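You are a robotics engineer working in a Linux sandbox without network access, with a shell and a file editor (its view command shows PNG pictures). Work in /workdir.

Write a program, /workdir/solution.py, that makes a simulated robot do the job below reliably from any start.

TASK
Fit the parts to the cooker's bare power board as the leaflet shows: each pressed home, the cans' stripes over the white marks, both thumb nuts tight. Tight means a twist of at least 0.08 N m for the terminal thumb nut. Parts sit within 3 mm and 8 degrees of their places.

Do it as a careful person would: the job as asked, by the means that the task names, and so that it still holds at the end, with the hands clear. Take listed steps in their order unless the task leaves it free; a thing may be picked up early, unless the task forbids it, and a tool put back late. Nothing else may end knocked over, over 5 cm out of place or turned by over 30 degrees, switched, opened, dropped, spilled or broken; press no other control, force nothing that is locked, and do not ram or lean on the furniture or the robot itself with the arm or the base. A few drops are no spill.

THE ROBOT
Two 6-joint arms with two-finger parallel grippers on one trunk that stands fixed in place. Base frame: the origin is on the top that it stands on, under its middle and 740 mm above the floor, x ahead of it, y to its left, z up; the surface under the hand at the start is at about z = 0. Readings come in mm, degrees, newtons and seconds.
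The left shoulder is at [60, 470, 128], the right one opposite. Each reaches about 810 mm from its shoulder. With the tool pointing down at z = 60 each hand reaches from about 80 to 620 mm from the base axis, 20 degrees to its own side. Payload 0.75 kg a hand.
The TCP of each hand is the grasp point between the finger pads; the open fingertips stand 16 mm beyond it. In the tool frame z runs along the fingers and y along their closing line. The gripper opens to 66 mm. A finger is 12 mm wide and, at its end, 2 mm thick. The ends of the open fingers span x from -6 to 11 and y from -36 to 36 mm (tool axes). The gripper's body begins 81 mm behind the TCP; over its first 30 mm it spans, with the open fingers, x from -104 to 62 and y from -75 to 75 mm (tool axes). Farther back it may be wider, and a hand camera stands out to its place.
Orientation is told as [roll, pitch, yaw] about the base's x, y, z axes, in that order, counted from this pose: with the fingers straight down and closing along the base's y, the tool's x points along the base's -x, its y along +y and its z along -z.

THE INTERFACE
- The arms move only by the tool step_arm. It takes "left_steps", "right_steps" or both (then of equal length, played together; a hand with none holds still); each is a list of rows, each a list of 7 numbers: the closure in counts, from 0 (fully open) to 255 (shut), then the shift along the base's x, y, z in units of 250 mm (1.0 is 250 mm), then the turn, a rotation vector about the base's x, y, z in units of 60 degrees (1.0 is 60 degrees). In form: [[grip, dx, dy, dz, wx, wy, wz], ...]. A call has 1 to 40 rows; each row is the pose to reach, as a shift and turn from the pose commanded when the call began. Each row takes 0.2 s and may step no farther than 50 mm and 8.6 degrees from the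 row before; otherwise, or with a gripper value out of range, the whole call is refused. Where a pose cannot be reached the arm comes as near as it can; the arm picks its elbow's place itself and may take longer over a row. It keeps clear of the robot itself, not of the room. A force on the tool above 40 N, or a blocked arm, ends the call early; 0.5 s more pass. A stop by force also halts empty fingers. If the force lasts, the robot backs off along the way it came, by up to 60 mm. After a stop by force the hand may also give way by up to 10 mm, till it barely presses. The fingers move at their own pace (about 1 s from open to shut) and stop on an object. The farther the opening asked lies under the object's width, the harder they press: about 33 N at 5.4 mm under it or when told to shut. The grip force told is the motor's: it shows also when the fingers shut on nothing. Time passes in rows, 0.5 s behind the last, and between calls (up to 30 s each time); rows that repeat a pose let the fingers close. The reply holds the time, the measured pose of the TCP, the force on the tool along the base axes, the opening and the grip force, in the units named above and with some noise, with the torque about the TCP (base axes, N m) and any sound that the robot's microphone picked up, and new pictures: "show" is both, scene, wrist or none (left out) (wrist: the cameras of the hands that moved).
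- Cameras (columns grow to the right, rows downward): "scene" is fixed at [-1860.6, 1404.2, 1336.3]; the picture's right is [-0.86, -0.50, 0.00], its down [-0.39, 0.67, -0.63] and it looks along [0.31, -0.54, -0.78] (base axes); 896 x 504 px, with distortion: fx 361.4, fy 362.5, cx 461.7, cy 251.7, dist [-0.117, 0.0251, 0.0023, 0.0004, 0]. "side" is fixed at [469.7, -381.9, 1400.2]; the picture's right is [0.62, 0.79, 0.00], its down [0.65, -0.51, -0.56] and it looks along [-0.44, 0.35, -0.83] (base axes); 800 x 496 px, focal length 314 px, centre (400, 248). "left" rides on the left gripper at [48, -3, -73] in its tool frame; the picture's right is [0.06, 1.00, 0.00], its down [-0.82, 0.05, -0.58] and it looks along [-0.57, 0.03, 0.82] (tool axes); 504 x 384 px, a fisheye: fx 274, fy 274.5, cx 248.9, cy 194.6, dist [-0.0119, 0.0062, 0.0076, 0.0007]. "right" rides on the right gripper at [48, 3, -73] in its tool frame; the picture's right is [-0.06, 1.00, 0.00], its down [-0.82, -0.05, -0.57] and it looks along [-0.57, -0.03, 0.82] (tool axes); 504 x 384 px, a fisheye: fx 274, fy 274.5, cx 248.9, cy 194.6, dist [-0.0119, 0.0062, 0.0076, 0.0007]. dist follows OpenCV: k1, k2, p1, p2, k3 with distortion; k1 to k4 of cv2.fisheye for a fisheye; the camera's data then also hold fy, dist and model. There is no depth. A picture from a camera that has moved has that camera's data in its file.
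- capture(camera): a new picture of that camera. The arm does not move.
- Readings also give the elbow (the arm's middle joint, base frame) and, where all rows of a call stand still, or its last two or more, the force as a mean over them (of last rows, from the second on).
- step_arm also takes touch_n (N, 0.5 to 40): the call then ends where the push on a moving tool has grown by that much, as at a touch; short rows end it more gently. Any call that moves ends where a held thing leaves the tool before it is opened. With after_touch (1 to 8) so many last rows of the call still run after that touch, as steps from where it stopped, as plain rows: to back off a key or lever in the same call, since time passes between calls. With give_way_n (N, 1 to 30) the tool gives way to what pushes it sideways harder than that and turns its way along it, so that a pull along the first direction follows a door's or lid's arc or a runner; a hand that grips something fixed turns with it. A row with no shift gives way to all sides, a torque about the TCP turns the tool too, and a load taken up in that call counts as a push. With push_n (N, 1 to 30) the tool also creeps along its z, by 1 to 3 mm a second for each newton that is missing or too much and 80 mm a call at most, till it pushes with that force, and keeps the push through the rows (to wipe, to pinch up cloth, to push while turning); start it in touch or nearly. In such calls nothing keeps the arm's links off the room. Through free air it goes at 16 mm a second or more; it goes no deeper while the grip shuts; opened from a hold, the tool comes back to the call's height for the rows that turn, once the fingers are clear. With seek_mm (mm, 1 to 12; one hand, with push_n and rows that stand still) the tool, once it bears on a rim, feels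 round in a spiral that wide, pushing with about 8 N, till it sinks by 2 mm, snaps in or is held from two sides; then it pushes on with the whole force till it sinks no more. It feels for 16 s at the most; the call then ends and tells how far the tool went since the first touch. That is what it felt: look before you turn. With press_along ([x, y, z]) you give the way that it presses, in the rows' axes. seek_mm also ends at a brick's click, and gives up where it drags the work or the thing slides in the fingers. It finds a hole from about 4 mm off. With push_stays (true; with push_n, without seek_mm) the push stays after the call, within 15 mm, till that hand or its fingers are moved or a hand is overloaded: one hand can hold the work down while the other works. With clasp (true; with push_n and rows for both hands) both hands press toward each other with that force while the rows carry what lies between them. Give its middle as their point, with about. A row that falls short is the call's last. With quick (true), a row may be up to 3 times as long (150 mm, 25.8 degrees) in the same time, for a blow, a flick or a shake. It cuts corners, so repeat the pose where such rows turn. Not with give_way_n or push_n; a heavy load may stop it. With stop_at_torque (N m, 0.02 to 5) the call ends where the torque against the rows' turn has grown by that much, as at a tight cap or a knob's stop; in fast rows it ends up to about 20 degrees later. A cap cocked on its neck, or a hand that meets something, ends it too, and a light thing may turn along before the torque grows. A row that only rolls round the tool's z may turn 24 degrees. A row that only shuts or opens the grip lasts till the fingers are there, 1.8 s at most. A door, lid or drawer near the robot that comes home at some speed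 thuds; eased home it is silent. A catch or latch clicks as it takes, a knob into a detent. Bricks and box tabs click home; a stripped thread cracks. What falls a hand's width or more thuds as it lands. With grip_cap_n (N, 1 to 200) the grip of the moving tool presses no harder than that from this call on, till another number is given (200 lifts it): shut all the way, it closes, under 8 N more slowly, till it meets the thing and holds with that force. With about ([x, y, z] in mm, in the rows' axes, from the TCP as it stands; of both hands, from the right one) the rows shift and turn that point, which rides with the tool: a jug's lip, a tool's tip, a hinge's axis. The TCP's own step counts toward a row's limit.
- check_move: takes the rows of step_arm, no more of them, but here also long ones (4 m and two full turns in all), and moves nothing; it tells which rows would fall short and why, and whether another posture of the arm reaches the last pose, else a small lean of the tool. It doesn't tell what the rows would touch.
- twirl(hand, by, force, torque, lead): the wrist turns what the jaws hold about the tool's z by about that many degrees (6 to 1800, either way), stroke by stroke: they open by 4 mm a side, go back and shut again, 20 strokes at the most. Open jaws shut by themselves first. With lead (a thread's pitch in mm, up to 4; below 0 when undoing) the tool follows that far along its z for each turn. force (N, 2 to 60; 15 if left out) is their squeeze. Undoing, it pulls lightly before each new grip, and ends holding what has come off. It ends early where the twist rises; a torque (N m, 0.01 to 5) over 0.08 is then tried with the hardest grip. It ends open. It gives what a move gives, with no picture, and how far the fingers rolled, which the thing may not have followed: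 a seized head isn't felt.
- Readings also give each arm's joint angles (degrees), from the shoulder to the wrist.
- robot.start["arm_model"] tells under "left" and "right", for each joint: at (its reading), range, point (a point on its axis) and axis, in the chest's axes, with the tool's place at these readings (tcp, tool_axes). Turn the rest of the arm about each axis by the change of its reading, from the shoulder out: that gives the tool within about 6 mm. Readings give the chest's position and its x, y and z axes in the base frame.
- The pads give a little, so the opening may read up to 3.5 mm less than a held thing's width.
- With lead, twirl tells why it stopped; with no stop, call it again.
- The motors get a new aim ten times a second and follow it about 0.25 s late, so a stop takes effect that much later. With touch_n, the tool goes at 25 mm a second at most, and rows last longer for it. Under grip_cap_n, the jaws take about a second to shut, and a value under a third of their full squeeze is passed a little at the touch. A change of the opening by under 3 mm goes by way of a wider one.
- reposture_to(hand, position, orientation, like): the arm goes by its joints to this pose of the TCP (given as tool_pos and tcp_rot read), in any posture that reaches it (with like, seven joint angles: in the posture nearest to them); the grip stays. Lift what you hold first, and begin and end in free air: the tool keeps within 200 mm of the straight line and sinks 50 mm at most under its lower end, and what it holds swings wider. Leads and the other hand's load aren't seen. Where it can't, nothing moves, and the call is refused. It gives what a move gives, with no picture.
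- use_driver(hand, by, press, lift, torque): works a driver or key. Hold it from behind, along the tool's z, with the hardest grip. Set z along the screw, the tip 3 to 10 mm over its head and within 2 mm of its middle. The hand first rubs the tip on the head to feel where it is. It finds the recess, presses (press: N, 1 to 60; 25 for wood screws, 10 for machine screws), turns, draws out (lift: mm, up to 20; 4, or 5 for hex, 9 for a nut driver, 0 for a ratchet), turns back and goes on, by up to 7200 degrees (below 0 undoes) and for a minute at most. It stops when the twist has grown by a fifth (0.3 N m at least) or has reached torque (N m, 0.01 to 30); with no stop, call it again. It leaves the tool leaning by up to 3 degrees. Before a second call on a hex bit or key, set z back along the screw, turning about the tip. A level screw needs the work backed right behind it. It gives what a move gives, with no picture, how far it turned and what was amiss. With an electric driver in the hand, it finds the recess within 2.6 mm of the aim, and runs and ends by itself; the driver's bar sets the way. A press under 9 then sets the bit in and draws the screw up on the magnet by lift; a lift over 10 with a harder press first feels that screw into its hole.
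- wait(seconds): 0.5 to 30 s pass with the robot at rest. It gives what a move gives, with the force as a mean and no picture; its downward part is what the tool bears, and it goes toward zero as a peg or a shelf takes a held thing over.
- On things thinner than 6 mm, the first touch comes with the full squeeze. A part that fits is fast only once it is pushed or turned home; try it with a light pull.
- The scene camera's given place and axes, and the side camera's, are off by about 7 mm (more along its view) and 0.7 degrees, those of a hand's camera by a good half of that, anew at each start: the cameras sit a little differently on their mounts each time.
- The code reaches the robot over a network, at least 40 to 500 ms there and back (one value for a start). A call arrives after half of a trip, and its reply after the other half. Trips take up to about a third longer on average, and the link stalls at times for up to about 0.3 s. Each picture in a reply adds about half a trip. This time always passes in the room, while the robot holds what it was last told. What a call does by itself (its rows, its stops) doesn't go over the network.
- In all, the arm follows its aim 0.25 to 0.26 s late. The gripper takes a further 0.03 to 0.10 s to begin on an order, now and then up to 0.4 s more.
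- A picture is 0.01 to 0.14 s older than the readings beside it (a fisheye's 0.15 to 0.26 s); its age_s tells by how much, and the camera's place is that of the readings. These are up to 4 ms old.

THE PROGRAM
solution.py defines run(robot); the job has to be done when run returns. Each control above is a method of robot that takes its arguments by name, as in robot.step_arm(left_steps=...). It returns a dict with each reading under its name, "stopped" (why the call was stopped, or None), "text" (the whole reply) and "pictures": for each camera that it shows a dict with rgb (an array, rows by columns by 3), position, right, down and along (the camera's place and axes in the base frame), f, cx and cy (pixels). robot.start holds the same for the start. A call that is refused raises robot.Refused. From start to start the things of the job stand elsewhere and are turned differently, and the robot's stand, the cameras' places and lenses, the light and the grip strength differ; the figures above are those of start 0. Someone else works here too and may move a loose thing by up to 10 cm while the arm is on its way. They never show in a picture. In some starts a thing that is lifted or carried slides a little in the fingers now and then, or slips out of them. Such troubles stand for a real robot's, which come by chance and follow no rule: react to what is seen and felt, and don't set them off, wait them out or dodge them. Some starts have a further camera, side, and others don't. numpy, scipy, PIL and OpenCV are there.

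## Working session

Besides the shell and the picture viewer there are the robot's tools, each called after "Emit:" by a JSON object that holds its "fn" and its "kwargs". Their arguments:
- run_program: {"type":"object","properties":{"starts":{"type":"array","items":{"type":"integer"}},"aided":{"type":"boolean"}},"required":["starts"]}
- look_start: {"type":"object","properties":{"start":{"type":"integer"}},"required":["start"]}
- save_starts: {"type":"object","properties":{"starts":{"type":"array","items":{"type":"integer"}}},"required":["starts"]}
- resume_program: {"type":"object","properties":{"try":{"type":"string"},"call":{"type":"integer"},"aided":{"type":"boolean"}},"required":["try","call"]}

Start 0 reads:
clock: 0.0
left_tool_pos: [338.5, 105.3, 228.5]
left_tcp_rot: [0.6, 0.5, 0.0]
left_wrist_force: [0.0, 0.0, -0.7]
left_ft_torque: [-0.03, -0.03, -0.01]
left_opening: 66.1
left_grip_force: 0.0
left_joint angles: [52.6, 21.3, 0.0, 60.5, 0.0, 99.0, 52.5]
left_elbow: [159.9, 339.1, 385.9]
right_tool_pos: [356.1, -219.5, 230.0]
right_tcp_rot: [-0.4, 0.4, 0.1]
right_wrist_force: [0.5, 0.2, 0.0]
right_ft_torque: [0.01, -0.03, 0.01]
right_opening: 66.1
right_grip_force: 0.1
right_joint angles: [40.3, 5.9, 0.0, 82.3, 0.0, 92.5, 40.1]
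right_elbow: [129.2, -412.0, 420.0]
chest position: [-0.0, -0.1, 127.9]
chest axes: [[1.0, 0.0, 0.0], [0.0, 1.0, 0.0], [0.0, 0.0, 1.0]]
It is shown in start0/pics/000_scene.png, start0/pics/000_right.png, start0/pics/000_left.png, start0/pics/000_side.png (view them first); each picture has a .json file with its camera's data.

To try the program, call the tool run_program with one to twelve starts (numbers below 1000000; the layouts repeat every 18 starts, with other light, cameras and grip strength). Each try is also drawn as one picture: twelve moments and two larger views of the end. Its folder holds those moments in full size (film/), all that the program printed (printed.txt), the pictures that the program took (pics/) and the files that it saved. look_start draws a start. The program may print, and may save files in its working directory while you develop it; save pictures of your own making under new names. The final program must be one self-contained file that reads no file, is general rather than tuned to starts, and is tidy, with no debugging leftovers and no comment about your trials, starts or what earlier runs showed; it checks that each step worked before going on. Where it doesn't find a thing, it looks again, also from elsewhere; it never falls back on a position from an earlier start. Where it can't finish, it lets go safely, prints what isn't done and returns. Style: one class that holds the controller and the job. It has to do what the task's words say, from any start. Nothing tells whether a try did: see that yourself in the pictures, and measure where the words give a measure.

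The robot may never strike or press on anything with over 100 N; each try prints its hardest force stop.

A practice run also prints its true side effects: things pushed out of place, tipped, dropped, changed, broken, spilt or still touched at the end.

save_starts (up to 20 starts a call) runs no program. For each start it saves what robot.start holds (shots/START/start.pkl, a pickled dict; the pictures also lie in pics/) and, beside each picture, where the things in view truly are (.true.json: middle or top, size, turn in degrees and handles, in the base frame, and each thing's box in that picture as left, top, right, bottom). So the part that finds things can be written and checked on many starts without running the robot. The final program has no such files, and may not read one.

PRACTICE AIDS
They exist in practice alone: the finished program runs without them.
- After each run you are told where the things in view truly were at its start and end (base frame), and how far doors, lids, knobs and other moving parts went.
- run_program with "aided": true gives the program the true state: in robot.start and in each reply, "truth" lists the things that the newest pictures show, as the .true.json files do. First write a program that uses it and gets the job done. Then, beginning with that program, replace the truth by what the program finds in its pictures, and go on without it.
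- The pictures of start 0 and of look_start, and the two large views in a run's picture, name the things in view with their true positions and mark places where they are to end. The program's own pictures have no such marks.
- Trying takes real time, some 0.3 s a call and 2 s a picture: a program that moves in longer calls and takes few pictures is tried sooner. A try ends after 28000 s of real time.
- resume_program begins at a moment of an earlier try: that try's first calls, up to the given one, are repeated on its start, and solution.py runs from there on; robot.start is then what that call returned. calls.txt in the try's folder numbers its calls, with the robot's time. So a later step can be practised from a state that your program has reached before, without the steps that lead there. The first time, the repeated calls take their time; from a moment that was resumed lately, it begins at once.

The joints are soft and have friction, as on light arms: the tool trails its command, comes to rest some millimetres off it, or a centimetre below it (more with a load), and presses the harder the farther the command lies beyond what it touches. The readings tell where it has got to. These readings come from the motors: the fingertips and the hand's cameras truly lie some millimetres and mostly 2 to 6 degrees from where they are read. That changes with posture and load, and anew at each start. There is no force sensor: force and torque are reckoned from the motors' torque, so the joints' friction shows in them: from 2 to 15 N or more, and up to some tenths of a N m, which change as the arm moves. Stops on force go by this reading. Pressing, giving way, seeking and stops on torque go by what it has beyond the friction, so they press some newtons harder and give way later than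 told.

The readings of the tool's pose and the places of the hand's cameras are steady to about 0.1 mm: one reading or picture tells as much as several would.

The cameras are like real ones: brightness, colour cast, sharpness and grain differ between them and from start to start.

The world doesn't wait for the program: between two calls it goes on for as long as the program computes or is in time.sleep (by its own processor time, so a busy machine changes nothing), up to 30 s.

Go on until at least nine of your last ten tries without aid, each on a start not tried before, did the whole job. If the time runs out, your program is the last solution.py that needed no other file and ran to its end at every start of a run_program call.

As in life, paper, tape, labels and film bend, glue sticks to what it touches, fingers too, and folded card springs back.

```bash
cd /workdir; ls -laR . | head -50; nproc; free -g; python3 -c "import cv2, numpy, scipy; print(cv2.__version__, numpy.__version__, scipy.__version__)"; cat start0/pics/*.json
```

```text
.:
total 16
drwxr-xr-x  4 agent agent 4096 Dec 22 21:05 .
drwxr-xr-x 22 root  root  4096 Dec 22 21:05 ..
drwxr-xr-x  2 agent agent 4096 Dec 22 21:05 pics
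drwxr-xr-x  3 agent agent 4096 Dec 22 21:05 start0

./pics:
total 8
drwxr-xr-x 2 agent agent 4096 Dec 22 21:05 .
drwxr-xr-x 4 agent agent 4096 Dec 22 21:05 ..

./start0:
total 12
drwxr-xr-x 3 agent agent 4096 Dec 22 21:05 .
drwxr-xr-x 4 agent agent 4096 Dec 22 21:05 ..
drwxr-xr-x 2 agent agent 4096 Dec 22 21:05 pics

./start0/pics:
total 2032
drwxr-xr-x 2 agent agent   4096 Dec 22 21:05 .
drwxr-xr-x 3 agent agent   4096 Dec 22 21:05 ..
-rw-r--r-- 1 agent agent    271 Jan  1  1970 000_left.json
-rw-r--r-- 1 agent agent 288565 Jan  1  1970 000_left.png
-rw-r--r-- 1 agent agent    273 Jan  1  1970 000_right.json
-rw-r--r-- 1 agent agent 314337 Jan  1  1970 000_right.png
-rw-r--r-- 1 agent agent    277 Jan  1  1970 000_scene.json
-rw-r--r-- 1 agent agent 721124 Jan  1  1970 000_scene.png
-rw-r--r-- 1 agent agent    196 Jan  1  1970 000_side.json
-rw-r--r-- 1 agent agent 722600 Jan  1  1970 000_side.png
2
               total        used        free      shared  buff/cache   available
Mem:               3           0           3           0           0           3
Swap:              0           0           0
4.12.0 2.3.5 1.16.1
{"position": [289.8, 101.4, 302.3], "right": [-0.0608, 0.9981, 0.0117], "down": [0.8213, 0.0434, 0.5688], "along": [0.5672, 0.0442, -0.8224], "f": 274.0, "cx": 248.9, "cy": 194.6, "fy": 274.5, "dist": [-0.0119, 0.0062, 0.0076, 0.0007], "model": "fisheye", "age_s": 0.245}{"position": [310.2, -215.2, 302.5], "right": [0.0555, 0.9984, -0.0085], "down": [0.8211, -0.0408, 0.5695], "along": [0.5682, -0.0386, -0.822], "f": 274.0, "cx": 248.9, "cy": 194.6, "fy": 274.5, "dist": [-0.0119, 0.0062, 0.0076, 0.0007], "model": "fisheye", "age_s": 0.202}{"position": [-1860.6, 1404.2, 1336.3], "right": [-0.8645, -0.5026, 0.0], "down": [-0.3922, 0.6746, -0.6253], "along":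 [0.3143, -0.5406, -0.7803], "f": 361.4, "cx": 461.7, "cy": 251.7, "fy": 362.5, "dist": [-0.117, 0.0251, 0.0023, 0.0004, 0], "model": "radial", "age_s": 0.109}{"position": [469.7, -381.9, 1400.2], "right": [0.6184, 0.7858, 0.0], "down": [0.6504, -0.5118, -0.5613], "along": [-0.4411, 0.3471, -0.8276], "f": 313.5, "cx": 400.0, "cy": 248.0, "age_s": 0.118}
```

View /workdir/start0/pics/000_scene.png

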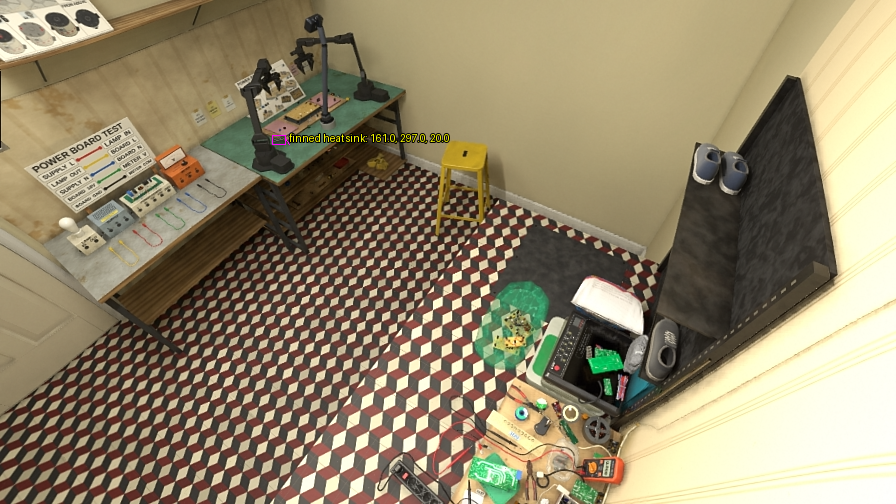

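View /workdir/start0/pics/000_right.png

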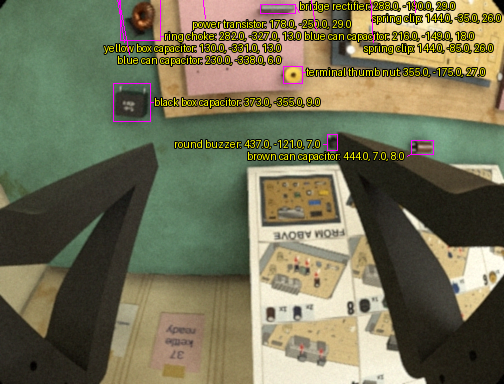

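View /workdir/start0/pics/000_left.png

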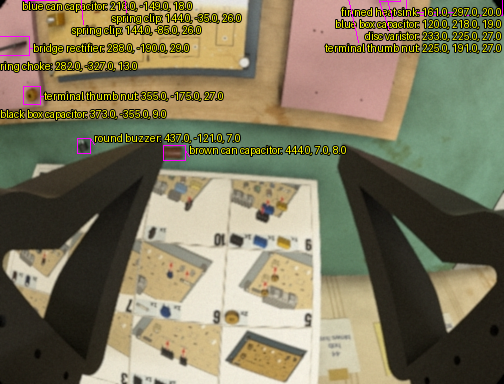

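View /workdir/start0/pics/000_side.png

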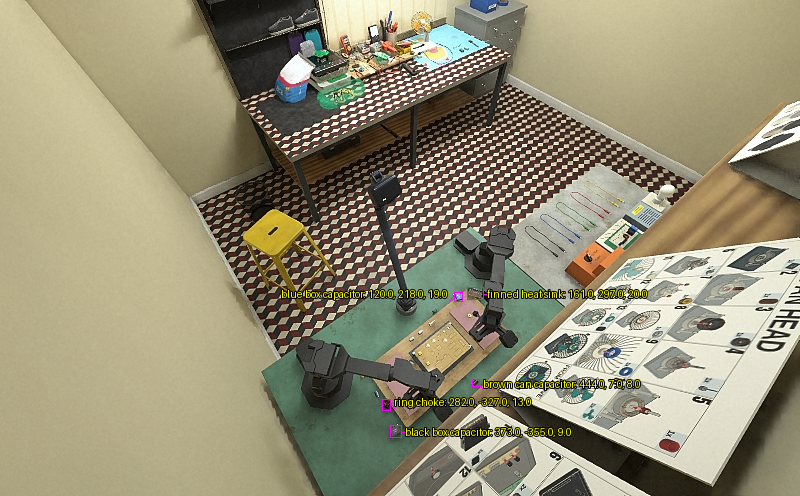

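Emit:
{"fn": "save_starts", "kwargs": {"starts": [0,1,2,3,4,5,6,7,8,9,10,11,12,13,14,15,16,17,18,19]}}

```text
shots/0: start.pkl, pics/000_scene.true.json, pics/000_right.true.json, pics/000_left.true.json, pics/000_side.true.json
shots/1: start.pkl, pics/000_scene.true.json, pics/000_right.true.json, pics/000_left.true.json, pics/000_side.true.json
shots/2: start.pkl, pics/000_scene.true.json, pics/000_right.true.json, pics/000_left.true.json, pics/000_side.true.json
shots/3: start.pkl, pics/000_scene.true.json, pics/000_right.true.json, pics/000_left.true.json, pics/000_side.true.json
shots/4: start.pkl, pics/000_scene.true.json, pics/000_right.true.json, pics/000_left.true.json, pics/000_side.true.json
shots/5: start.pkl, pics/000_scene.true.json, pics/000_right.true.json, pics/000_left.true.json, pics/000_side.true.json
shots/6: start.pkl, pics/000_scene.true.json, pics/000_right.true.json, pics/000_left.true.json, pics/000_side.true.json
shots/7: start.pkl, pics/000_scene.true.json, pics/000_right.true.json, pics/000_left.true.json, pics/000_side.true.json
shots/8: start.pkl, pics/000_scene.true.json, pics/000_right.true.json, pics/000_left.true.json, pics/000_side.true.json
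shots/9: start.pkl, pics/000_scene.true.json, pics/000_right.true.json, pics/000_left.true.json, pics/000_side.true.json
shots/10: start.pkl, pics/000_scene.true.json, pics/000_right.true.json, pics/000_left.true.json, pics/000_side.true.json
shots/11: start.pkl, pics/000_scene.true.json, pics/000_right.true.json, pics/000_left.true.json, pics/000_side.true.json
shots/12: start.pkl, pics/000_scene.true.json, pics/000_right.true.json, pics/000_left.true.json, pics/000_side.true.json
shots/13: start.pkl, pics/000_scene.true.json, pics/000_right.true.json, pics/000_left.true.json, pics/000_side.true.json
shots/14: start.pkl, pics/000_scene.true.json, pics/000_right.true.json, pics/000_left.true.json, pics/000_side.true.json
shots/15: start.pkl, pics/000_scene.true.json, pics/000_right.true.json, pics/000_left.true.json, pics/000_side.true.json
shots/16: start.pkl, pics/000_scene.true.json, pics/000_right.true.json, pics/000_left.true.json, pics/000_side.true.json
shots/17: start.pkl, pics/000_scene.true.json, pics/000_right.true.json, pics/000_left.true.json, pics/000_side.true.json
shots/18: start.pkl, pics/000_scene.true.json, pics/000_right.true.json, pics/000_left.true.json, pics/000_side.true.json
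shots/19: start.pkl, pics/000_scene.true.json, pics/000_right.true.json, pics/000_left.true.json, pics/000_side.true.json
```

```bash
cd /workdir; ls shots/0 shots/0/pics; for f in shots/0/pics/*.true.json; do echo $f; cat $f; echo; done; python3 -c "
import pickle
d=pickle.load(open('shots/0/start.pkl','rb'))
for k,v in d.items():
    if k=='pictures':
        for c,p in v.items(): print(c,{a:(b if a!='rgb' else b.shape) for a,b in p.items()})
    else: print(k,v)
"
```

```text
shots/0:
pics
start.pkl

shots/0/pics:
000_left.json
000_left.png
000_left.true.json
000_right.json
000_right.png
000_right.true.json
000_scene.json
000_scene.png
000_scene.true.json
000_side.json
000_side.png
000_side.true.json
shots/0/pics/000_left.true.json
{"time_s": 0.0, "things": [{"name": "power transistor", "centre": [178.0, -250.0, 29.0], "size": [16.0, 5.0, 29.0], "yaw": -90.0, "tilt": 0, "foot_top_z": [14.0, 43.0]}, {"name": "bridge rectifier", "centre": [288.0, -190.0, 29.0], "size": [30.0, 5.0, 29.0], "yaw": -90.0, "tilt": 0, "foot_top_z": [14.0, 43.0], "box": [-3, 36, 29, 55]}, {"name": "finned heat sink", "centre": [161.0, 297.0, 20.0], "size": [76.0, 30.0, 31.0], "yaw": -141.0, "tilt": 25, "foot_top_z": [-6.0, 47.0], "box": [406, -96, 502, 15]}, {"name": "black box capacitor", "centre": [373.0, -355.0, 9.0], "size": [36.0, 17.0, 34.0], "yaw": -104.0, "tilt": 90, "foot_top_z": [0.0, 17.0], "box": [-42, 94, -13, 130]}, {"name": "blue box capacitor", "centre": [120.0, 218.0, 19.0], "size": [36.0, 14.0, 32.0], "yaw": -24.0, "tilt": 90, "foot_top_z": [12.0, 26.0], "box": [367, -107, 418, -72]}, {"name": "ring choke", "centre": [282.0, -327.0, 13.0], "size": [14.0, 32.0, 41.0], "yaw": 90.0, "tilt": 72, "foot_top_z": [-3.0, 30.0], "box": [-49, 36, -21, 75]}, {"name": "yellow box capacitor",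 "centre": [130.0, -331.0, 13.0], "size": [31.0, 13.0, 29.0], "yaw": 115.0, "tilt": 95, "foot_top_z": [0.0, 26.0]}, {"name": "disc varistor", "centre": [233.0, 225.0, 27.0], "size": [16.0, 5.0, 25.0], "yaw": -90.0, "tilt": 0, "foot_top_z": [14.0, 39.0], "box": [379, -12, 400, 1]}, {"name": "brown can capacitor", "centre": [444.0, 7.0, 8.0], "size": [16.0, 16.0, 32.0], "yaw": 1.0, "tilt": 90, "foot_top_z": [-3.0, 19.0], "box": [163, 145, 185, 160]}, {"name": "blue can capacitor", "centre": [216.0, -149.0, 18.0], "size": [13.0, 13.0, 27.0], "yaw": 112.0, "tilt": 90, "foot_top_z": [9.0, 27.0], "box": [22, -38, 57, 0]}, {"name": "blue can capacitor", "centre": [230.0, -338.0, 6.0], "size": [13.0, 13.0, 27.0], "yaw": -101.0, "tilt": 90, "foot_top_z": [-2.0, 14.0]}, {"name": "round buzzer", "centre": [437.0, -121.0, 7.0], "size": [14.0, 14.0, 17.0], "yaw": -75.0, "tilt": 90, "foot_top_z": [-2.0, 16.0], "box": [77, 138, 90, 153]}, {"name": "spring clip", "centre": [144.0, -35.0, 26.0], "size": [13.0, 15.0, 15.0], "yaw": -90.0, "tilt": 0, "foot_top_z": [19.0, 34.0], "box": [112, -109, 140, -93]}, {"name": "spring clip", "centre": [144.0, -85.0, 26.0], "size": [13.0, 15.0, 15.0], "yaw": -90.0, "tilt": 0, "foot_top_z": [19.0, 34.0], "box": [72, -97, 95, -83]}, {"name": "terminal thumb nut", "centre": [225.0, 191.0, 27.0], "size": [16.0, 16.0, 11.0], "yaw": -56.0, "tilt": 0, "foot_top_z": [21.0, 32.0], "box": [346, -33, 371, -11]}, {"name": "terminal thumb nut", "centre": [355.0, -175.0, 27.0], "size": [16.0, 16.0, 11.0], "yaw": -96.0, "tilt": 0, "foot_top_z": [21.0, 32.0], "box": [23, 86, 40, 104]}]}
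shots/0/pics/000_right.true.json
{"time_s": 0.0, "things": [{"name": "power transistor", "centre": [178.0, -250.0, 29.0], "size": [16.0, 5.0, 29.0], "yaw": -90.0, "tilt": 0, "foot_top_z": [14.0, 43.0], "box": [192, -100, 218, -84]}, {"name": "bridge rectifier", "centre": [288.0, -190.0, 29.0], "size": [30.0, 5.0, 29.0], "yaw": -90.0, "tilt": 0, "foot_top_z": [14.0, 43.0], "box": [260, 4, 295, 13]}, {"name": "finned heat sink", "centre": [161.0, 297.0, 20.0], "size": [76.0, 30.0, 31.0], "yaw": -141.0, "tilt": 25, "foot_top_z": [-6.0, 47.0]}, {"name": "black box capacitor", "centre": [373.0, -355.0, 9.0], "size": [36.0, 17.0, 34.0], "yaw": -104.0, "tilt": 90, "foot_top_z": [0.0, 17.0], "box": [113, 83, 150, 121]}, {"name": "blue box capacitor", "centre": [120.0, 218.0, 19.0], "size": [36.0, 14.0, 32.0], "yaw": -24.0, "tilt": 90, "foot_top_z": [12.0, 26.0]}, {"name": "ring choke", "centre": [282.0, -327.0, 13.0], "size": [14.0, 32.0, 41.0], "yaw": 90.0, "tilt": 72, "foot_top_z": [-3.0, 30.0], "box": [120, -2, 160, 40]}, {"name": "yellow box capacitor", "centre": [130.0, -331.0, 13.0], "size": [31.0, 13.0, 29.0], "yaw": 115.0, "tilt": 95, "foot_top_z": [0.0, 26.0], "box": [104, -110, 144, -84]}, {"name": "disc varistor", "centre": [233.0, 225.0, 27.0], "size": [16.0, 5.0, 25.0], "yaw": -90.0, "tilt": 0, "foot_top_z": [14.0, 39.0]}, {"name": "brown can capacitor", "centre": [444.0, 7.0, 8.0], "size": [16.0, 16.0, 32.0], "yaw": 1.0, "tilt": 90, "foot_top_z": [-3.0, 19.0], "box": [411, 140, 433, 154]}, {"name": "blue can capacitor", "centre": [216.0, -149.0, 18.0], "size": [13.0, 13.0, 27.0], "yaw": 112.0, "tilt": 90, "foot_top_z": [9.0, 27.0], "box": [304, -67, 328, -40]}, {"name": "blue can capacitor", "centre": [230.0, -338.0, 6.0], "size": [13.0, 13.0, 27.0], "yaw": -101.0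, "tilt": 90, "foot_top_z": [-2.0, 14.0], "box": [117, -39, 141, -9]}, {"name": "round buzzer", "centre": [437.0, -121.0, 7.0], "size": [14.0, 14.0, 17.0], "yaw": -75.0, "tilt": 90, "foot_top_z": [-2.0, 16.0], "box": [327, 134, 337, 150]}, {"name": "spring clip", "centre": [144.0, -35.0, 26.0], "size": [13.0, 15.0, 15.0], "yaw": -90.0, "tilt": 0, "foot_top_z": [19.0, 34.0], "box": [408, -95, 423, -88]}, {"name": "spring clip", "centre": [144.0, -85.0, 26.0], "size": [13.0, 15.0, 15.0], "yaw": -90.0, "tilt": 0, "foot_top_z": [19.0, 34.0], "box": [364, -108, 383, -98]}, {"name": "terminal thumb nut", "centre": [225.0, 191.0, 27.0], "size": [16.0, 16.0, 11.0], "yaw": -56.0, "tilt": 0, "foot_top_z": [21.0, 32.0]}, {"name": "terminal thumb nut", "centre": [355.0, -175.0, 27.0], "size": [16.0, 16.0, 11.0], "yaw": -96.0, "tilt": 0, "foot_top_z": [21.0, 32.0], "box": [283, 66, 302, 83]}]}
shots/0/pics/000_scene.true.json
{"time_s": 0.0, "things": [{"name": "power transistor", "centre": [178.0, -250.0, 29.0], "size": [16.0, 5.0, 29.0], "yaw": -90.0, "tilt": 0, "foot_top_z": [14.0, 43.0]}, {"name": "bridge rectifier", "centre": [288.0, -190.0, 29.0], "size": [30.0, 5.0, 29.0], "yaw": -90.0, "tilt": 0, "foot_top_z": [14.0, 43.0]}, {"name": "finned heat sink", "centre": [161.0, 297.0, 20.0], "size": [76.0, 30.0, 31.0], "yaw": -141.0, "tilt": 25, "foot_top_z": [-6.0, 47.0], "box": [272, 135, 285, 144]}, {"name": "black box capacitor", "centre": [373.0, -355.0, 9.0], "size": [36.0, 17.0, 34.0], "yaw": -104.0, "tilt": 90, "foot_top_z": [0.0, 17.0]}, {"name": "blue box capacitor", "centre": [120.0, 218.0, 19.0], "size": [36.0, 14.0, 32.0], "yaw": -24.0, "tilt": 90, "foot_top_z": [12.0, 26.0]}, {"name": "ring choke", "centre": [282.0, -327.0, 13.0], "size": [14.0, 32.0, 41.0], "yaw": 90.0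, "tilt": 72, "foot_top_z": [-3.0, 30.0]}, {"name": "yellow box capacitor", "centre": [130.0, -331.0, 13.0], "size": [31.0, 13.0, 29.0], "yaw": 115.0, "tilt": 95, "foot_top_z": [0.0, 26.0]}, {"name": "disc varistor", "centre": [233.0, 225.0, 27.0], "size": [16.0, 5.0, 25.0], "yaw": -90.0, "tilt": 0, "foot_top_z": [14.0, 39.0]}, {"name": "brown can capacitor", "centre": [444.0, 7.0, 8.0], "size": [16.0, 16.0, 32.0], "yaw": 1.0, "tilt": 90, "foot_top_z": [-3.0, 19.0]}, {"name": "blue can capacitor", "centre": [216.0, -149.0, 18.0], "size": [13.0, 13.0, 27.0], "yaw": 112.0, "tilt": 90, "foot_top_z": [9.0, 27.0]}, {"name": "blue can capacitor", "centre": [230.0, -338.0, 6.0], "size": [13.0, 13.0, 27.0], "yaw": -101.0, "tilt": 90, "foot_top_z": [-2.0, 14.0]}, {"name": "round buzzer", "centre": [437.0, -121.0, 7.0], "size": [14.0, 14.0, 17.0], "yaw": -75.0, "tilt": 90, "foot_top_z": [-2.0, 16.0]}, {"name": "spring clip", "centre": [144.0, -35.0, 26.0], "size": [13.0, 15.0, 15.0], "yaw": -90.0, "tilt": 0, "foot_top_z": [19.0, 34.0]}, {"name": "spring clip", "centre": [144.0, -85.0, 26.0], "size": [13.0, 15.0, 15.0], "yaw": -90.0, "tilt": 0, "foot_top_z": [19.0, 34.0]}, {"name": "terminal thumb nut", "centre": [225.0, 191.0, 27.0], "size": [16.0, 16.0, 11.0], "yaw": -56.0, "tilt": 0, "foot_top_z": [21.0, 32.0]}, {"name": "terminal thumb nut", "centre": [355.0, -175.0, 27.0], "size": [16.0, 16.0, 11.0], "yaw": -96.0, "tilt": 0, "foot_top_z": [21.0, 32.0]}]}
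shots/0/pics/000_side.true.json
{"time_s": 0.0, "things": [{"name": "power transistor", "centre": [178.0, -250.0, 29.0], "size": [16.0, 5.0, 29.0], "yaw": -90.0, "tilt": 0, "foot_top_z": [14.0, 43.0]}, {"name": "bridge rectifier", "centre": [288.0, -190.0, 29.0], "size": [30.0, 5.0, 29.0], "yaw": -90.0, "tilt": 0, "foot_top_z": [14.0, 43.0]}, {"name": "finned heat sink", "centre": [161.0, 297.0, 20.0], "size": [76.0, 30.0, 31.0], "yaw": -141.0, "tilt": 25, "foot_top_z": [-6.0, 47.0], "box": [467, 287, 483, 299]}, {"name": "black box capacitor", "centre": [373.0, -355.0, 9.0], "size": [36.0, 17.0, 34.0], "yaw": -104.0, "tilt": 90, "foot_top_z": [0.0, 17.0], "box": [390, 425, 401, 437]}, {"name": "blue box capacitor", "centre": [120.0, 218.0, 19.0], "size": [36.0, 14.0, 32.0], "yaw": -24.0, "tilt": 90, "foot_top_z": [12.0, 26.0], "box": [454, 292, 462, 301]}, {"name": "ring choke", "centre": [282.0, -327.0, 13.0], "size": [14.0, 32.0, 41.0], "yaw": 90.0, "tilt": 72, "foot_top_z": [-3.0, 30.0], "box": [382, 399, 390, 410]}, {"name": "yellow box capacitor", "centre": [130.0, -331.0, 13.0], "size": [31.0, 13.0, 29.0], "yaw": 115.0, "tilt": 95, "foot_top_z": [0.0, 26.0]}, {"name": "disc varistor", "centre": [233.0, 225.0, 27.0], "size": [16.0, 5.0, 25.0], "yaw": -90.0, "tilt": 0, "foot_top_z": [14.0, 39.0]}, {"name": "brown can capacitor", "centre": [444.0, 7.0, 8.0], "size": [16.0, 16.0, 32.0], "yaw": 1.0, "tilt": 90, "foot_top_z": [-3.0, 19.0], "box": [472, 379, 479, 386]}, {"name": "blue can capacitor", "centre": [216.0, -149.0, 18.0], "size": [13.0, 13.0, 27.0], "yaw": 112.0, "tilt": 90, "foot_top_z": [9.0, 27.0]}, {"name": "blue can capacitor", "centre": [230.0, -338.0, 6.0], "size": [13.0, 13.0, 27.0], "yaw": -101.0, "tilt": 90, "foot_top_z": [-2.0, 14.0]}, {"name": "round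 buzzer", "centre": [437.0, -121.0, 7.0], "size": [14.0, 14.0, 17.0], "yaw": -75.0, "tilt": 90, "foot_top_z": [-2.0, 16.0]}, {"name": "spring clip", "centre": [144.0, -35.0, 26.0], "size": [13.0, 15.0, 15.0], "yaw": -90.0, "tilt": 0, "foot_top_z": [19.0, 34.0]}, {"name": "spring clip", "centre": [144.0, -85.0, 26.0], "size": [13.0, 15.0, 15.0], "yaw": -90.0, "tilt": 0, "foot_top_z": [19.0, 34.0]}, {"name": "terminal thumb nut", "centre": [225.0, 191.0, 27.0], "size": [16.0, 16.0, 11.0], "yaw": -56.0, "tilt": 0, "foot_top_z": [21.0, 32.0]}, {"name": "terminal thumb nut", "centre": [355.0, -175.0, 27.0], "size": [16.0, 16.0, 11.0], "yaw": -96.0, "tilt": 0, "foot_top_z": [21.0, 32.0]}]}
stopped None
text clock: 0.0
left_tool_pos: [338.5, 105.3, 228.5]
left_tcp_rot: [0.6, 0.5, 0.0]
left_wrist_force: [0.0, 0.0, -0.7]
left_ft_torque: [-0.03, -0.03, -0.01]
left_opening: 66.1
left_grip_force: 0.0
left_joint angles: [52.6, 21.3, 0.0, 60.5, 0.0, 99.0, 52.5]
left_elbow: [159.9, 339.1, 385.9]
right_tool_pos: [356.1, -219.5, 230.0]
right_tcp_rot: [-0.4, 0.4, 0.1]
right_wrist_force: [0.5, 0.2, 0.0]
right_ft_torque: [0.01, -0.03, 0.01]
right_opening: 66.1
right_grip_force: 0.1
right_joint angles: [40.3, 5.9, 0.0, 82.3, 0.0, 92.5, 40.1]
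right_elbow: [129.2, -412.0, 420.0]
chest position: [-0.0, -0.1, 127.9]
chest axes: [[1.0, 0.0, 0.0], [0.0, 1.0, 0.0], [0.0, 0.0, 1.0]]
clock 0.0
left_tool_pos [338.5, 105.3, 228.5]
left_tcp_rot [0.6, 0.5, 0.0]
left_wrist_force [0.0, 0.0, -0.7]
left_ft_torque [-0.03, -0.03, -0.01]
left_opening 66.1
left_grip_force 0.0
left_joint angles [52.6, 21.3, 0.0, 60.5, 0.0, 99.0, 52.5]
left_elbow [159.9, 339.1, 385.9]
right_tool_pos [356.1, -219.5, 230.0]
right_tcp_rot [-0.4, 0.4, 0.1]
right_wrist_force [0.5, 0.2, 0.0]
right_ft_torque [0.01, -0.03, 0.01]
right_opening 66.1
right_grip_force 0.1
right_joint angles [40.3, 5.9, 0.0, 82.3, 0.0, 92.5, 40.1]
right_elbow [129.2, -412.0, 420.0]
chest position [-0.0, -0.1, 127.9]
chest axes [[1.0, 0.0, 0.0], [0.0, 1.0, 0.0], [0.0, 0.0, 1.0]]
scene {'position': array([-1860.6,  1404.2,  1336.3]), 'right': array([-0.8645, -0.5026,  0.    ]), 'down': array([-0.3922,  0.6746, -0.6253]), 'along': array([ 0.3143, -0.5406, -0.7803]), 'f': 361.4, 'cx': 461.7, 'cy': 251.7, 'fy': 362.5, 'dist': array([-0.117 ,  0.0251,  0.0023,  0.0004,  0.    ]), 'model': 'radial', 'age_s': 0.109, 'rgb': (504, 896, 3)}
right {'position': array([ 310.2, -215.2,  302.5]), 'right': array([ 0.0555,  0.9984, -0.0085]), 'down': array([ 0.8211, -0.0408,  0.5695]), 'along': array([ 0.5682, -0.0386, -0.822 ]), 'f': 274.0, 'cx': 248.9, 'cy': 194.6, 'fy': 274.5, 'dist': array([-0.0119,  0.0062,  0.0076,  0.0007]), 'model': 'fisheye', 'age_s': 0.202, 'rgb': (384, 504, 3)}
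left {'position': array([289.8, 101.4, 302.3]), 'right': array([-0.0608,  0.9981,  0.0117]), 'down': array([0.8213, 0.0434, 0.5688]), 'along': array([ 0.5672,  0.0442, -0.8224]), 'f': 274.0, 'cx': 248.9, 'cy': 194.6, 'fy': 274.5, 'dist': array([-0.0119,  0.0062,  0.0076,  0.0007]), 'model': 'fisheye', 'age_s': 0.245, 'rgb': (384, 504, 3)}
side {'position': array([ 469.7, -381.9, 1400.2]), 'right': array([0.6184, 0.7858, 0.    ]), 'down': array([ 0.6504, -0.5118, -0.5613]), 'along': array([-0.4411,  0.3471, -0.8276]), 'f': 313.5, 'cx': 400.0, 'cy': 248.0, 'age_s': 0.118, 'rgb': (496, 800, 3)}
arm_model {'left': {'at': [52.61, 21.35, 0.0, 60.5, 0.04, 98.99, 52.53], 'range': [[-175.0, 175.0], [-104.0, 70.0], [0.0, 0.0], [2.0, 178.0], [-175.0, 175.0], [-105.0, 126.0], [-175.0, 175.0]], 'point': [[60.0, 470.0, -48.0], [60.0, 470.0, 0.0], [60.0, 470.0, 0.0], [160.0, 339.1, 257.8], [280.2, 181.8, 286.1], [340.3, 103.2, 300.3], [339.3, 104.3, 195.6]], 'axis': [[0.0, 0.0, -1.0], [0.7946, 0.6072, 0.0], [0.0, 0.0, 0.0], [0.7946, 0.6072, 0.0], [-0.601, 0.7865, -0.1418], [0.7946, 0.6071, -0.0008], [0.0094, -0.0111, 0.9999]], 'slides': [False, False, False, False, False, False, False], 'tcp': [338.5, 105.4, 100.6], 'tool_axes': [[-1.0, 0.0008, 0.0087], [0.0009, 0.9999, 0.0111], [-0.0087, 0.0111, -0.9999]]}, 'right': {'at': [40.26, 5.93, 0.0, 82.27, -0.03, 92.47, 40.08], 'range': [[-175.0, 175.0], [-104.0, 70.0], [0.0, 0.0], [2.0, 178.0], [-175.0, 175.0], [-105.0, 126.0], [-175.0, 175.0]], 'point': [[60.0, -470.0, -48.0], [60.0, -470.0, 0.0], [60.0, -470.0, 0.0], [128.8, -411.7, 292.3], [281.4, -282.5, 298.6], [357.7, -217.9, 301.7], [356.8, -218.7, 197.0]], 'axis': [[0.0, 0.0, 1.0], [-0.6463, 0.7631, 0.0], [0.0, 0.0, 0.0], [-0.6463, 0.7631, 0.0], [0.7627, 0.6459, 0.0314], [-0.6462, 0.7631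, -0.0004], [-0.0086, -0.0078, -0.9999]], 'slides': [False, False, False, False, False, False, False], 'tcp': [356.0, -219.5, 102.0], 'tool_axes': [[-1.0, -0.0023, 0.0078], [-0.0024, 1.0, -0.0078], [-0.0078, -0.0078, -0.9999]]}}
```

```bash
pip list 2>/dev/null; which gcc g++ cc; lscpu | head -30; df -h /workdir /tmp
```

```text
Filesystem      Size  Used Avail Use% Mounted on
/dev/vda        252G  1.5G   80G   2% /
/dev/vda        252G  1.5G   80G   2% /which: no gcc in (/usr/local/sbin:/usr/local/bin:/usr/sbin:/usr/bin:/sbin:/bin)
which: no g++ in (/usr/local/sbin:/usr/local/bin:/usr/sbin:/usr/bin:/sbin:/bin)
which: no cc in (/usr/local/sbin:/usr/local/bin:/usr/sbin:/usr/bin:/sbin:/bin)
bash: lscpu: command not found
```

```bash
mkdir -p /workdir/dev && cd /workdir && cat > solution.py <<'EOF'
import numpy as np, pickle, os, time, sys
from scipy.spatial.transform import Rotation as Rot
R0=np.diag([-1.,1,-1])
def rot(rpy): return Rot.from_euler('xyz',rpy,degrees=True).as_matrix()@R0
class C:
    def __init__(s,r):
        s.r=r; s.last=r.start; s.log=[]
        s.cmd={h:[np.array(r.start[h+'_tool_pos'],float),rot(r.start[h+'_tcp_rot'])] for h in('left','right')}
        s.g={'left':0,'right':0}
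    def go(s,h,p,R,show='none',**k):
        p0,Rc=s.cmd[h]; d=np.array(p,float)-p0; w=Rot.from_matrix(R@Rc.T).as_rotvec(degrees=True)
        n=int(max(1,np.ceil(np.linalg.norm(d)/35),np.ceil(np.linalg.norm(w)/8)))
        rows=[[s.g[h],*(d*i/n/250),*(w*i/n/60)] for i in range(1,n+1)]
        rows+=[rows[-1]]*2
        o=s.r.step_arm(**{h+'_steps':[[float(x) for x in r] for r in rows]},show=show,**k)
        s.cmd[h]=[np.array(p,float),R]; s.last=o; s.log.append(o)
        print('GO',h,p,Rot.from_matrix(R@R0.T).as_euler('xyz',degrees=True).round(1)); print(o['text'])
        return o
def run(robot):
    print(os.getcwd(),sys.version,os.cpu_count())
    c=C(robot)
    print(robot.start.get('truth'))
    c.go('right',[300,-330,230],rot([0,0,0]),'wrist')
    for y in (110,0,-110):
        for z,x in ((120,440),(200,480),(270,510)):
            c.go('left',[x,y,z],rot([0,-20,-15]),'wrist')
    c.go('left',[300,100,200],rot([0,0,0]),'wrist')
    c.go('left',[230,0,130],rot([0,20,0]),'wrist')
    c.go('left',[230,0,130],rot([0,0,-90]),'wrist')
    pickle.dump(c.log,open('log.pkl','wb'))
EOF
```

```text
(no output)
```

Emit:
{"fn": "run_program", "kwargs": {"starts": [0], "aided": true}}

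```text
start 0: the program ran to its end; ended at 25 s after 13 calls; force stops 1, the hardest at 47 N; side effects: none; picture: runs/002_start0/film.png
truly, at the start (base frame, mm): power transistor middle [178.0, -250.0, 29.0], turned -90.0 degrees; bridge rectifier middle [288.0, -190.0, 29.0], turned -90.0 degrees; finned heat sink middle [161.0, 297.0, 20.0], turned -141.0 degrees; black box capacitor middle [373.0, -355.0, 9.0], turned -104.0 degrees; blue box capacitor middle [120.0, 218.0, 19.0], turned -24.0 degrees; ring choke middle [282.0, -327.0, 13.0], turned 90.0 degrees; yellow box capacitor middle [130.0, -331.0, 13.0], turned 115.0 degrees; disc varistor middle [233.0, 225.0, 27.0], turned -90.0 degrees; brown can capacitor middle [444.0, 7.0, 8.0], turned 1.0 degrees; blue can capacitor middle [216.0, -149.0, 18.0], turned 112.0 degrees; blue can capacitor middle [230.0, -338.0, 6.0], turned -101.0 degrees; round buzzer middle [437.0, -121.0, 7.0], turned -75.0 degrees; spring clip middle [144.0, -35.0, 26.0], turned -90.0 degrees; spring clip middle [144.0, -85.0, 26.0], turned -90.0 degrees; terminal thumb nut middle [225.0, 191.0, 27.0], turned -56.0 degrees; terminal thumb nut middle [355.0, -175.0, 27.0], turned -96.0 degrees
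truly, at the end (base frame, mm): power transistor middle [178.0, -250.0, 29.0], turned -90.0 degrees; bridge rectifier middle [288.0, -190.0, 29.0], turned -90.0 degrees; finned heat sink middle [160.0, 297.0, 20.0], turned -142.0 degrees; black box capacitor middle [373.0, -355.0, 9.0], turned -104.0 degrees; blue box capacitor middle [120.0, 218.0, 19.0], turned -24.0 degrees; ring choke middle [282.0, -327.0, 13.0], turned 90.0 degrees; yellow box capacitor middle [130.0, -331.0, 13.0], turned 115.0 degrees; disc varistor middle [233.0, 225.0, 27.0], turned -90.0 degrees; brown can capacitor middle [444.0, 7.0, 8.0], turned 1.0 degrees; blue can capacitor middle [216.0, -149.0, 18.0], turned 112.0 degrees; blue can capacitor middle [230.0, -338.0, 6.0], turned -101.0 degrees; spring clip middle [144.0, -35.0, 26.0], turned -90.0 degrees; spring clip middle [144.0, -85.0, 26.0], turned -90.0 degrees; terminal thumb nut middle [222.0, 197.0, 27.0], turned -61.0 degrees; terminal thumb nut middle [355.0, -175.0, 27.0], turned -96.0 degrees; ceramic fuse middle [143.0, 35.0, 25.0], turned -90.0 degrees
0.03, -0.21, -0.22]
left_opening: 65.0
left_grip_force: 0.1
left_joint angles: [62.9, 8.4, 0.0, 117.5, -1.1, 51.5, 63.0]
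left_elbow: [107.0, 377.9, 416.1]
right_tool_pos: [300.2, -329.6, 228.6]
right_tcp_rot: [-0.2, 0.6, -0.3]
right_wrist_force: [4.4, 2.9, 0.9]
right_mean force: [4.33, 2.84, 0.68]
right_ft_torque: [-0.1, 0.04, -0.05]
right_opening: 66.1
right_grip_force: 0.0
right_joint angles: [30.2, -14.9, 0.0, 105.9, 0.2, 89.7, 30.4]
right_elbow: [43.0, -479.9, 433.1]
left joints allow a turn about the tool's z of: [230.0, -110.0]
chest position: [-0.0, -0.1, 127.9]
chest axes: [[1.0, 0.0, 0.0001], [0.0, 1.0, 0.0], [-0.0001, 0.0, 1.0]]
GO left [230, 0, 130] [ 0. 20.  0.]
clock: 20.9
left_tool_pos: [223.1, 154.2, 39.6]
left_tcp_rot: [-0.5, -0.3, -2.0]
left_wrist_force: [2.4, -5.4, 3.4]
left_ft_torque: [0.31, 0.14, 0.01]
left_opening: 66.1
left_grip_force: 0.1
left_joint angles: [62.7, 9.7, 0.0, 115.8, 0.0, 53.9, 60.6]
left_elbow: [110.0, 372.8, 413.9]
right_tool_pos: [300.2, -329.7, 228.6]
right_tcp_rot: [-0.2, 0.6, -0.3]
right_wrist_force: [3.3, 2.2, 2.6]
right_ft_torque: [-0.16, 0.22, -0.01]
right_opening: 66.1
right_grip_force: 0.1
right_joint angles: [30.2, -14.9, 0.0, 105.9, 0.2, 89.7, 30.4]
right_elbow: [43.0, -479.9, 433.1]
left joints allow a turn about the tool's z of: [230.0, -110.0]
chest position: [-0.0, -0.1, 127.9]
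chest axes: [[1.0, 0.0, 0.0], [0.0, 1.0, 0.0], [0.0, 0.0, 1.0]]
stops so far: 1, the hardest at 47 N
stopped in row 3 (left hand): the force on the tool passed its limit at 47 N (the readings are from after the stop); the commanded pose is now the measured one
GO left [230, 0, 130] [  0.   0. -90.]
clock: 24.6
left_tool_pos: [223.2, 152.7, 41.2]
left_tcp_rot: [-1.1, -20.3, -92.1]
left_wrist_force: [1.0, -2.2, 2.0]
left_mean force: [0.85, -2.68, 1.37]
left_ft_torque: [0.0, -0.15, 0.02]
left_opening: 66.1
left_grip_force: 0.0
left_joint angles: [55.7, 2.7, 0.0, 128.1, 22.4, 35.4, -53.5]
left_elbow: [102.0, 409.1, 425.0]
right_tool_pos: [300.1, -329.7, 228.3]
right_tcp_rot: [-0.2, 0.6, -0.3]
right_wrist_force: [2.7, 1.7, 1.6]
right_mean force: [2.41, 1.2, 2.2]
right_ft_torque: [-0.11, 0.21, -0.03]
right_opening: 66.1
right_grip_force: 0.2
right_joint angles: [30.2, -15.0, 0.0, 106.0, 0.2, 89.6, 30.4]
right_elbow: [43.0, -479.9, 433.1]
left joints allow a turn about the tool's z of: [120.0, -230.0]
chest position: [-0.0, -0.1, 127.9]
chest axes: [[1.0, 0.0, 0.0], [0.0, 1.0, 0.0], [0.0, 0.0, 1.0]]
stops so far: 1, the hardest at 47 N
```

```bash
cd /workdir/runs; ls; ls -R 002_start0; cat 002_start0/calls.txt; grep -v '^right\|^chest' 002_start0/printed.txt | cut -c1-400 | head -150
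```

```text
002_start0
002_start0:
calls.txt
film
film.png
log.pkl
pics
printed.txt
solution.py

002_start0/film:
00_0s.png
01_0s.png
02_6s.png
03_6s.png
04_6s.png
05_12s.png
06_12s.png
07_20s.png
08_20s.png
09_20s.png
10_25s.png
11_25s.png

002_start0/pics:
000_left.json
000_left.png
000_right.json
000_right.png
000_scene.json
000_scene.png
000_side.json
000_side.png
001_right.json
001_right.png
002_left.json
002_left.png
003_left.json
003_left.png
005_left.json
005_left.png
006_left.json
006_left.png
007_left.json
007_left.png
009_left.json
009_left.png
010_left.json
010_left.png
011_left.json
011_left.png
012_left.json
012_left.png
013_left.json
013_left.png
015_left.json
015_left.png
016_left.json
016_left.png
1 1.9 s step_arm
2 4.2 s step_arm
3 6.0 s step_arm
4 7.6 s step_arm
5 10.1 s step_arm
6 11.7 s step_arm
7 12.7 s step_arm
8 14.2 s step_arm
9 15.3 s step_arm
10 16.3 s step_arm
11 19.6 s step_arm
12 20.9 s step_arm
13 24.6 s step_arm
/workdir/runs/002_start0 3.13.15 (main, Aug  5 2026, 12:25:43) [GCC 15.3.0] 2
[{'name': 'power transistor', 'centre': [178.0, -250.0, 29.0], 'size': [16.0, 5.0, 29.0], 'yaw': -90.0, 'tilt': 0, 'foot_top_z': [14.0, 43.0]}, {'name': 'bridge rectifier', 'centre': [288.0, -190.0, 29.0], 'size': [30.0, 5.0, 29.0], 'yaw': -90.0, 'tilt': 0, 'foot_top_z': [14.0, 43.0]}, {'name': 'finned heat sink', 'centre': [161.0, 297.0, 20.0], 'size': [76.0, 30.0, 31.0], 'yaw': -141.0, 'tilt': 2
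GO right [300, -330, 230] [0. 0. 0.]
clock: 1.9
left_tool_pos: [338.2, 105.2, 228.3]
left_tcp_rot: [0.6, 0.6, -0.1]
left_wrist_force: [3.9, -5.4, 4.2]
left_mean force: [3.8, -6.14, 3.92]
left_ft_torque: [0.21, 0.08, 0.03]
left_opening: 66.1
left_grip_force: 0.0
left_joint angles: [52.6, 21.3, 0.0, 60.6, 0.2, 99.0, 52.5]
left_elbow: [159.9, 339.1, 385.9]
GO left [440, 110, 120] [  0. -20. -15.]
clock: 4.2
left_tool_pos: [438.5, 108.9, 128.6]
left_tcp_rot: [-1.1, -20.2, -14.9]
left_wrist_force: [2.0, -1.9, 5.2]
left_mean force: [0.81, -1.39, 4.49]
left_ft_torque: [0.17, 0.25, 0.11]
left_opening: 66.1
left_grip_force: 0.1
left_joint angles: [47.3, 22.4, 0.0, 80.5, -11.2, 59.8, 36.3]
left_elbow: [175.2, 345.2, 383.1]
left joints allow a turn about the tool's z of: [210.0, -140.0]
GO left [480, 110, 200] [  0. -20. -15.]
clock: 6.0
left_tool_pos: [477.9, 111.5, 203.5]
left_tcp_rot: [-0.5, -20.0, -15.2]
left_wrist_force: [-13.7, 13.0, -6.0]
left_mean force: [-12.16, 11.59, -5.39]
left_ft_torque: [-0.13, -0.2, 0.0]
left_opening: 66.1
left_grip_force: 0.1
left_joint angles: [43.9, 27.2, 0.0, 58.3, -9.2, 76.8, 29.2]
left_elbow: [197.0, 337.8, 368.0]
left joints allow a turn about the tool's z of: [200.0, -140.0]
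GO left [510, 110, 270] [  0. -20. -15.]
clock: 7.6
left_tool_pos: [505.8, 110.4, 274.0]
left_tcp_rot: [-1.1, -21.0, -15.0]
left_wrist_force: [-5.8, 4.4, -1.5]
left_ft_torque: [-0.15, -0.22, 0.01]
left_opening: 66.1
left_grip_force: 0.0
left_joint angles: [41.8, 44.2, 0.0, 13.8, -8.5, 102.5, 23.3]
left_elbow: [248.0, 301.9, 301.9]
left hand out of reach, approached as far as the arm can: row 3 (row 3: the arm is stretched; short by 6.0 mm and 0.0 degrees)
left joints allow a turn about the tool's z of: [190.0, -150.0]
GO left [440, 0, 120] [  0. -20. -15.]
clock: 10.1
left_tool_pos: [434.0, 0.7, 118.6]
left_tcp_rot: [-0.6, -20.2, -15.3]
left_wrist_force: [-1.4, 0.6, 3.5]
left_mean force: [1.52, -1.6, 4.31]
left_ft_torque: [0.15, 0.16, 0.02]
left_opening: 66.1
left_grip_force: 0.1
left_joint angles: [55.6, 42.0, 0.0, 49.0, -12.9, 73.4, 42.2]
left_elbow: [198.1, 268.0, 311.0]
left joints allow a turn about the tool's z of: [210.0, -130.0]
GO left [480, 0, 200] [  0. -20. -15.]
clock: 11.7
left_tool_pos: [460.3, -0.2, 171.6]
left_tcp_rot: [-0.7, -20.5, -15.1]
left_wrist_force: [-1.2, 2.2, 1.0]
left_ft_torque: [-0.11, -0.16, 0.0]
left_opening: 66.1
left_grip_force: 0.1
left_joint angles: [53.4, 54.3, 0.0, 15.3, -12.0, 93.5, 35.6]
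left_elbow: [226.0, 245.8, 254.9]
left hand out of reach, approached as far as the arm can: row 3 (row 3: the arm is stretched; short by 31.0 mm and 0.0 degrees)
left joints allow a turn about the tool's z of: [210.0, -140.0]
GO left [510, 0, 270] [  0. -20. -15.]
clock: 12.7
left_tool_pos: [459.7, 1.2, 169.7]
left_tcp_rot: [-0.3, -20.0, -15.3]
left_wrist_force: [-6.3, 6.9, -1.4]
left_ft_torque: [-0.11, -0.19, -0.01]
left_opening: 66.1
left_grip_force: 0.1
left_joint angles: [53.4, 54.6, 0.0, 15.1, -11.9, 94.1, 35.4]
left_elbow: [226.0, 246.1, 253.1]
left hand out of reach, approached as far as the arm can: row 1 (row 1: the arm is stretched; short by 24.0 mm and 0.0 degrees)
left joints allow a turn about the tool's z of: [210.0, -140.0]
GO left [440, -110, 120] [  0. -20. -15.]
clock: 14.2
left_tool_pos: [424.3, -52.7, 91.2]
left_tcp_rot: [0.0, -19.7, -15.7]
left_wrist_force: [-1.8, 5.6, 1.0]
left_ft_torque: [-0.19, -0.03, -0.08]
left_opening: 66.1
left_grip_force: 0.1
left_joint angles: [59.3, 63.2, 0.0, 13.5, -13.4, 88.8, 42.2]
left_elbow: [210.0, 217.1, 210.0]
left hand out of reach, approached as far as the arm can: row 4 (row 4: the arm is stretched; short by 32.0 mm and 0.0 degrees)
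left joints allow a turn about the tool's z of: [210.0, -130.0]
GO left [480, -110, 200] [  0. -20. -15.]
clock: 15.3
left_tool_pos: [424.5, -52.8, 94.7]
left_tcp_rot: [-0.3, -20.0, -15.3]
left_wrist_force: [-2.9, 4.2, 2.7]
left_ft_torque: [-0.22, -0.13, -0.01]
left_opening: 66.1
left_grip_force: 0.0
left_joint angles: [59.3, 63.3, 0.0, 12.6, -13.5, 89.2, 42.3]
left_elbow: [210.1, 216.0, 208.8]
left hand out of reach, approached as far as the arm can: row 1 (row 1: the arm is stretched; short by 27.0 mm and 0.0 degrees)
left joints allow a turn about the tool's z of: [210.0, -130.0]
GO left [510, -110, 270] [  0. -20. -15.]
clock: 16.3
left_tool_pos: [424.3, -52.7, 95.7]
left_tcp_rot: [-0.4, -20.0, -15.3]
left_wrist_force: [-1.8, 2.5, 1.9]
left_ft_torque: [-0.2, -0.21, -0.02]
left_opening: 66.1
left_grip_force: 0.0
left_joint angles: [59.3, 63.5, 0.0, 12.1, -13.4, 89.6, 42.3]
left_elbow: [211.2, 216.1, 208.8]
left hand out of reach, approached as far as the arm can: row 1 (row 1: the arm is stretched; short by 22.0 mm and 0.0 degrees)
left joints allow a turn about the tool's z of: [210.0, -130.0]
GO left [300, 100, 200] [0. 0. 0.]
clock: 19.6
left_tool_pos: [224.1, 155.7, 40.4]
left_tcp_rot: [-1.8, -2.0, -0.5]
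left_wrist_force: [9.9, -11.1, 7.5]
left_mean force: [9.16, -12.46, 8.04]
left_ft_torque: [-0.03, -0.21, -0.22]
left_opening: 65.0
left_grip_force: 0.1
left_joint angles: [62.9, 8.4, 0.0, 117.5, -1.1, 51.5, 63.0]
left_elbow: [107.0, 377.9, 416.1]
left joints allow a turn about the tool's z of: [230.0, -110.0]
GO left [230, 0, 130] [ 0. 20.  0.]
clock: 20.9
left_tool_pos: [223.1, 154.2, 39.6]
left_tcp_rot: [-0.5, -0.3, -2.0]
left_wrist_force: [2.4, -5.4, 3.4]
left_ft_torque: [0.31, 0.14, 0.01]
left_opening: 66.1
left_grip_force: 0.1
left_joint angles: [62.7, 9.7, 0.0, 115.8, 0.0, 53.9, 60.6]
left_elbow: [110.0, 372.8, 413.9]
left joints allow a turn about the tool's z of: [230.0, -110.0]
stops so far: 1, the hardest at 47 N
stopped in row 3 (left hand): the force on the tool passed its limit at 47 N (the readings are from after the stop); the commanded pose is now the measured one
GO left [230, 0, 130] [  0.   0. -90.]
clock: 24.6
left_tool_pos: [223.2, 152.7, 41.2]
left_tcp_rot: [-1.1, -20.3, -92.1]
```

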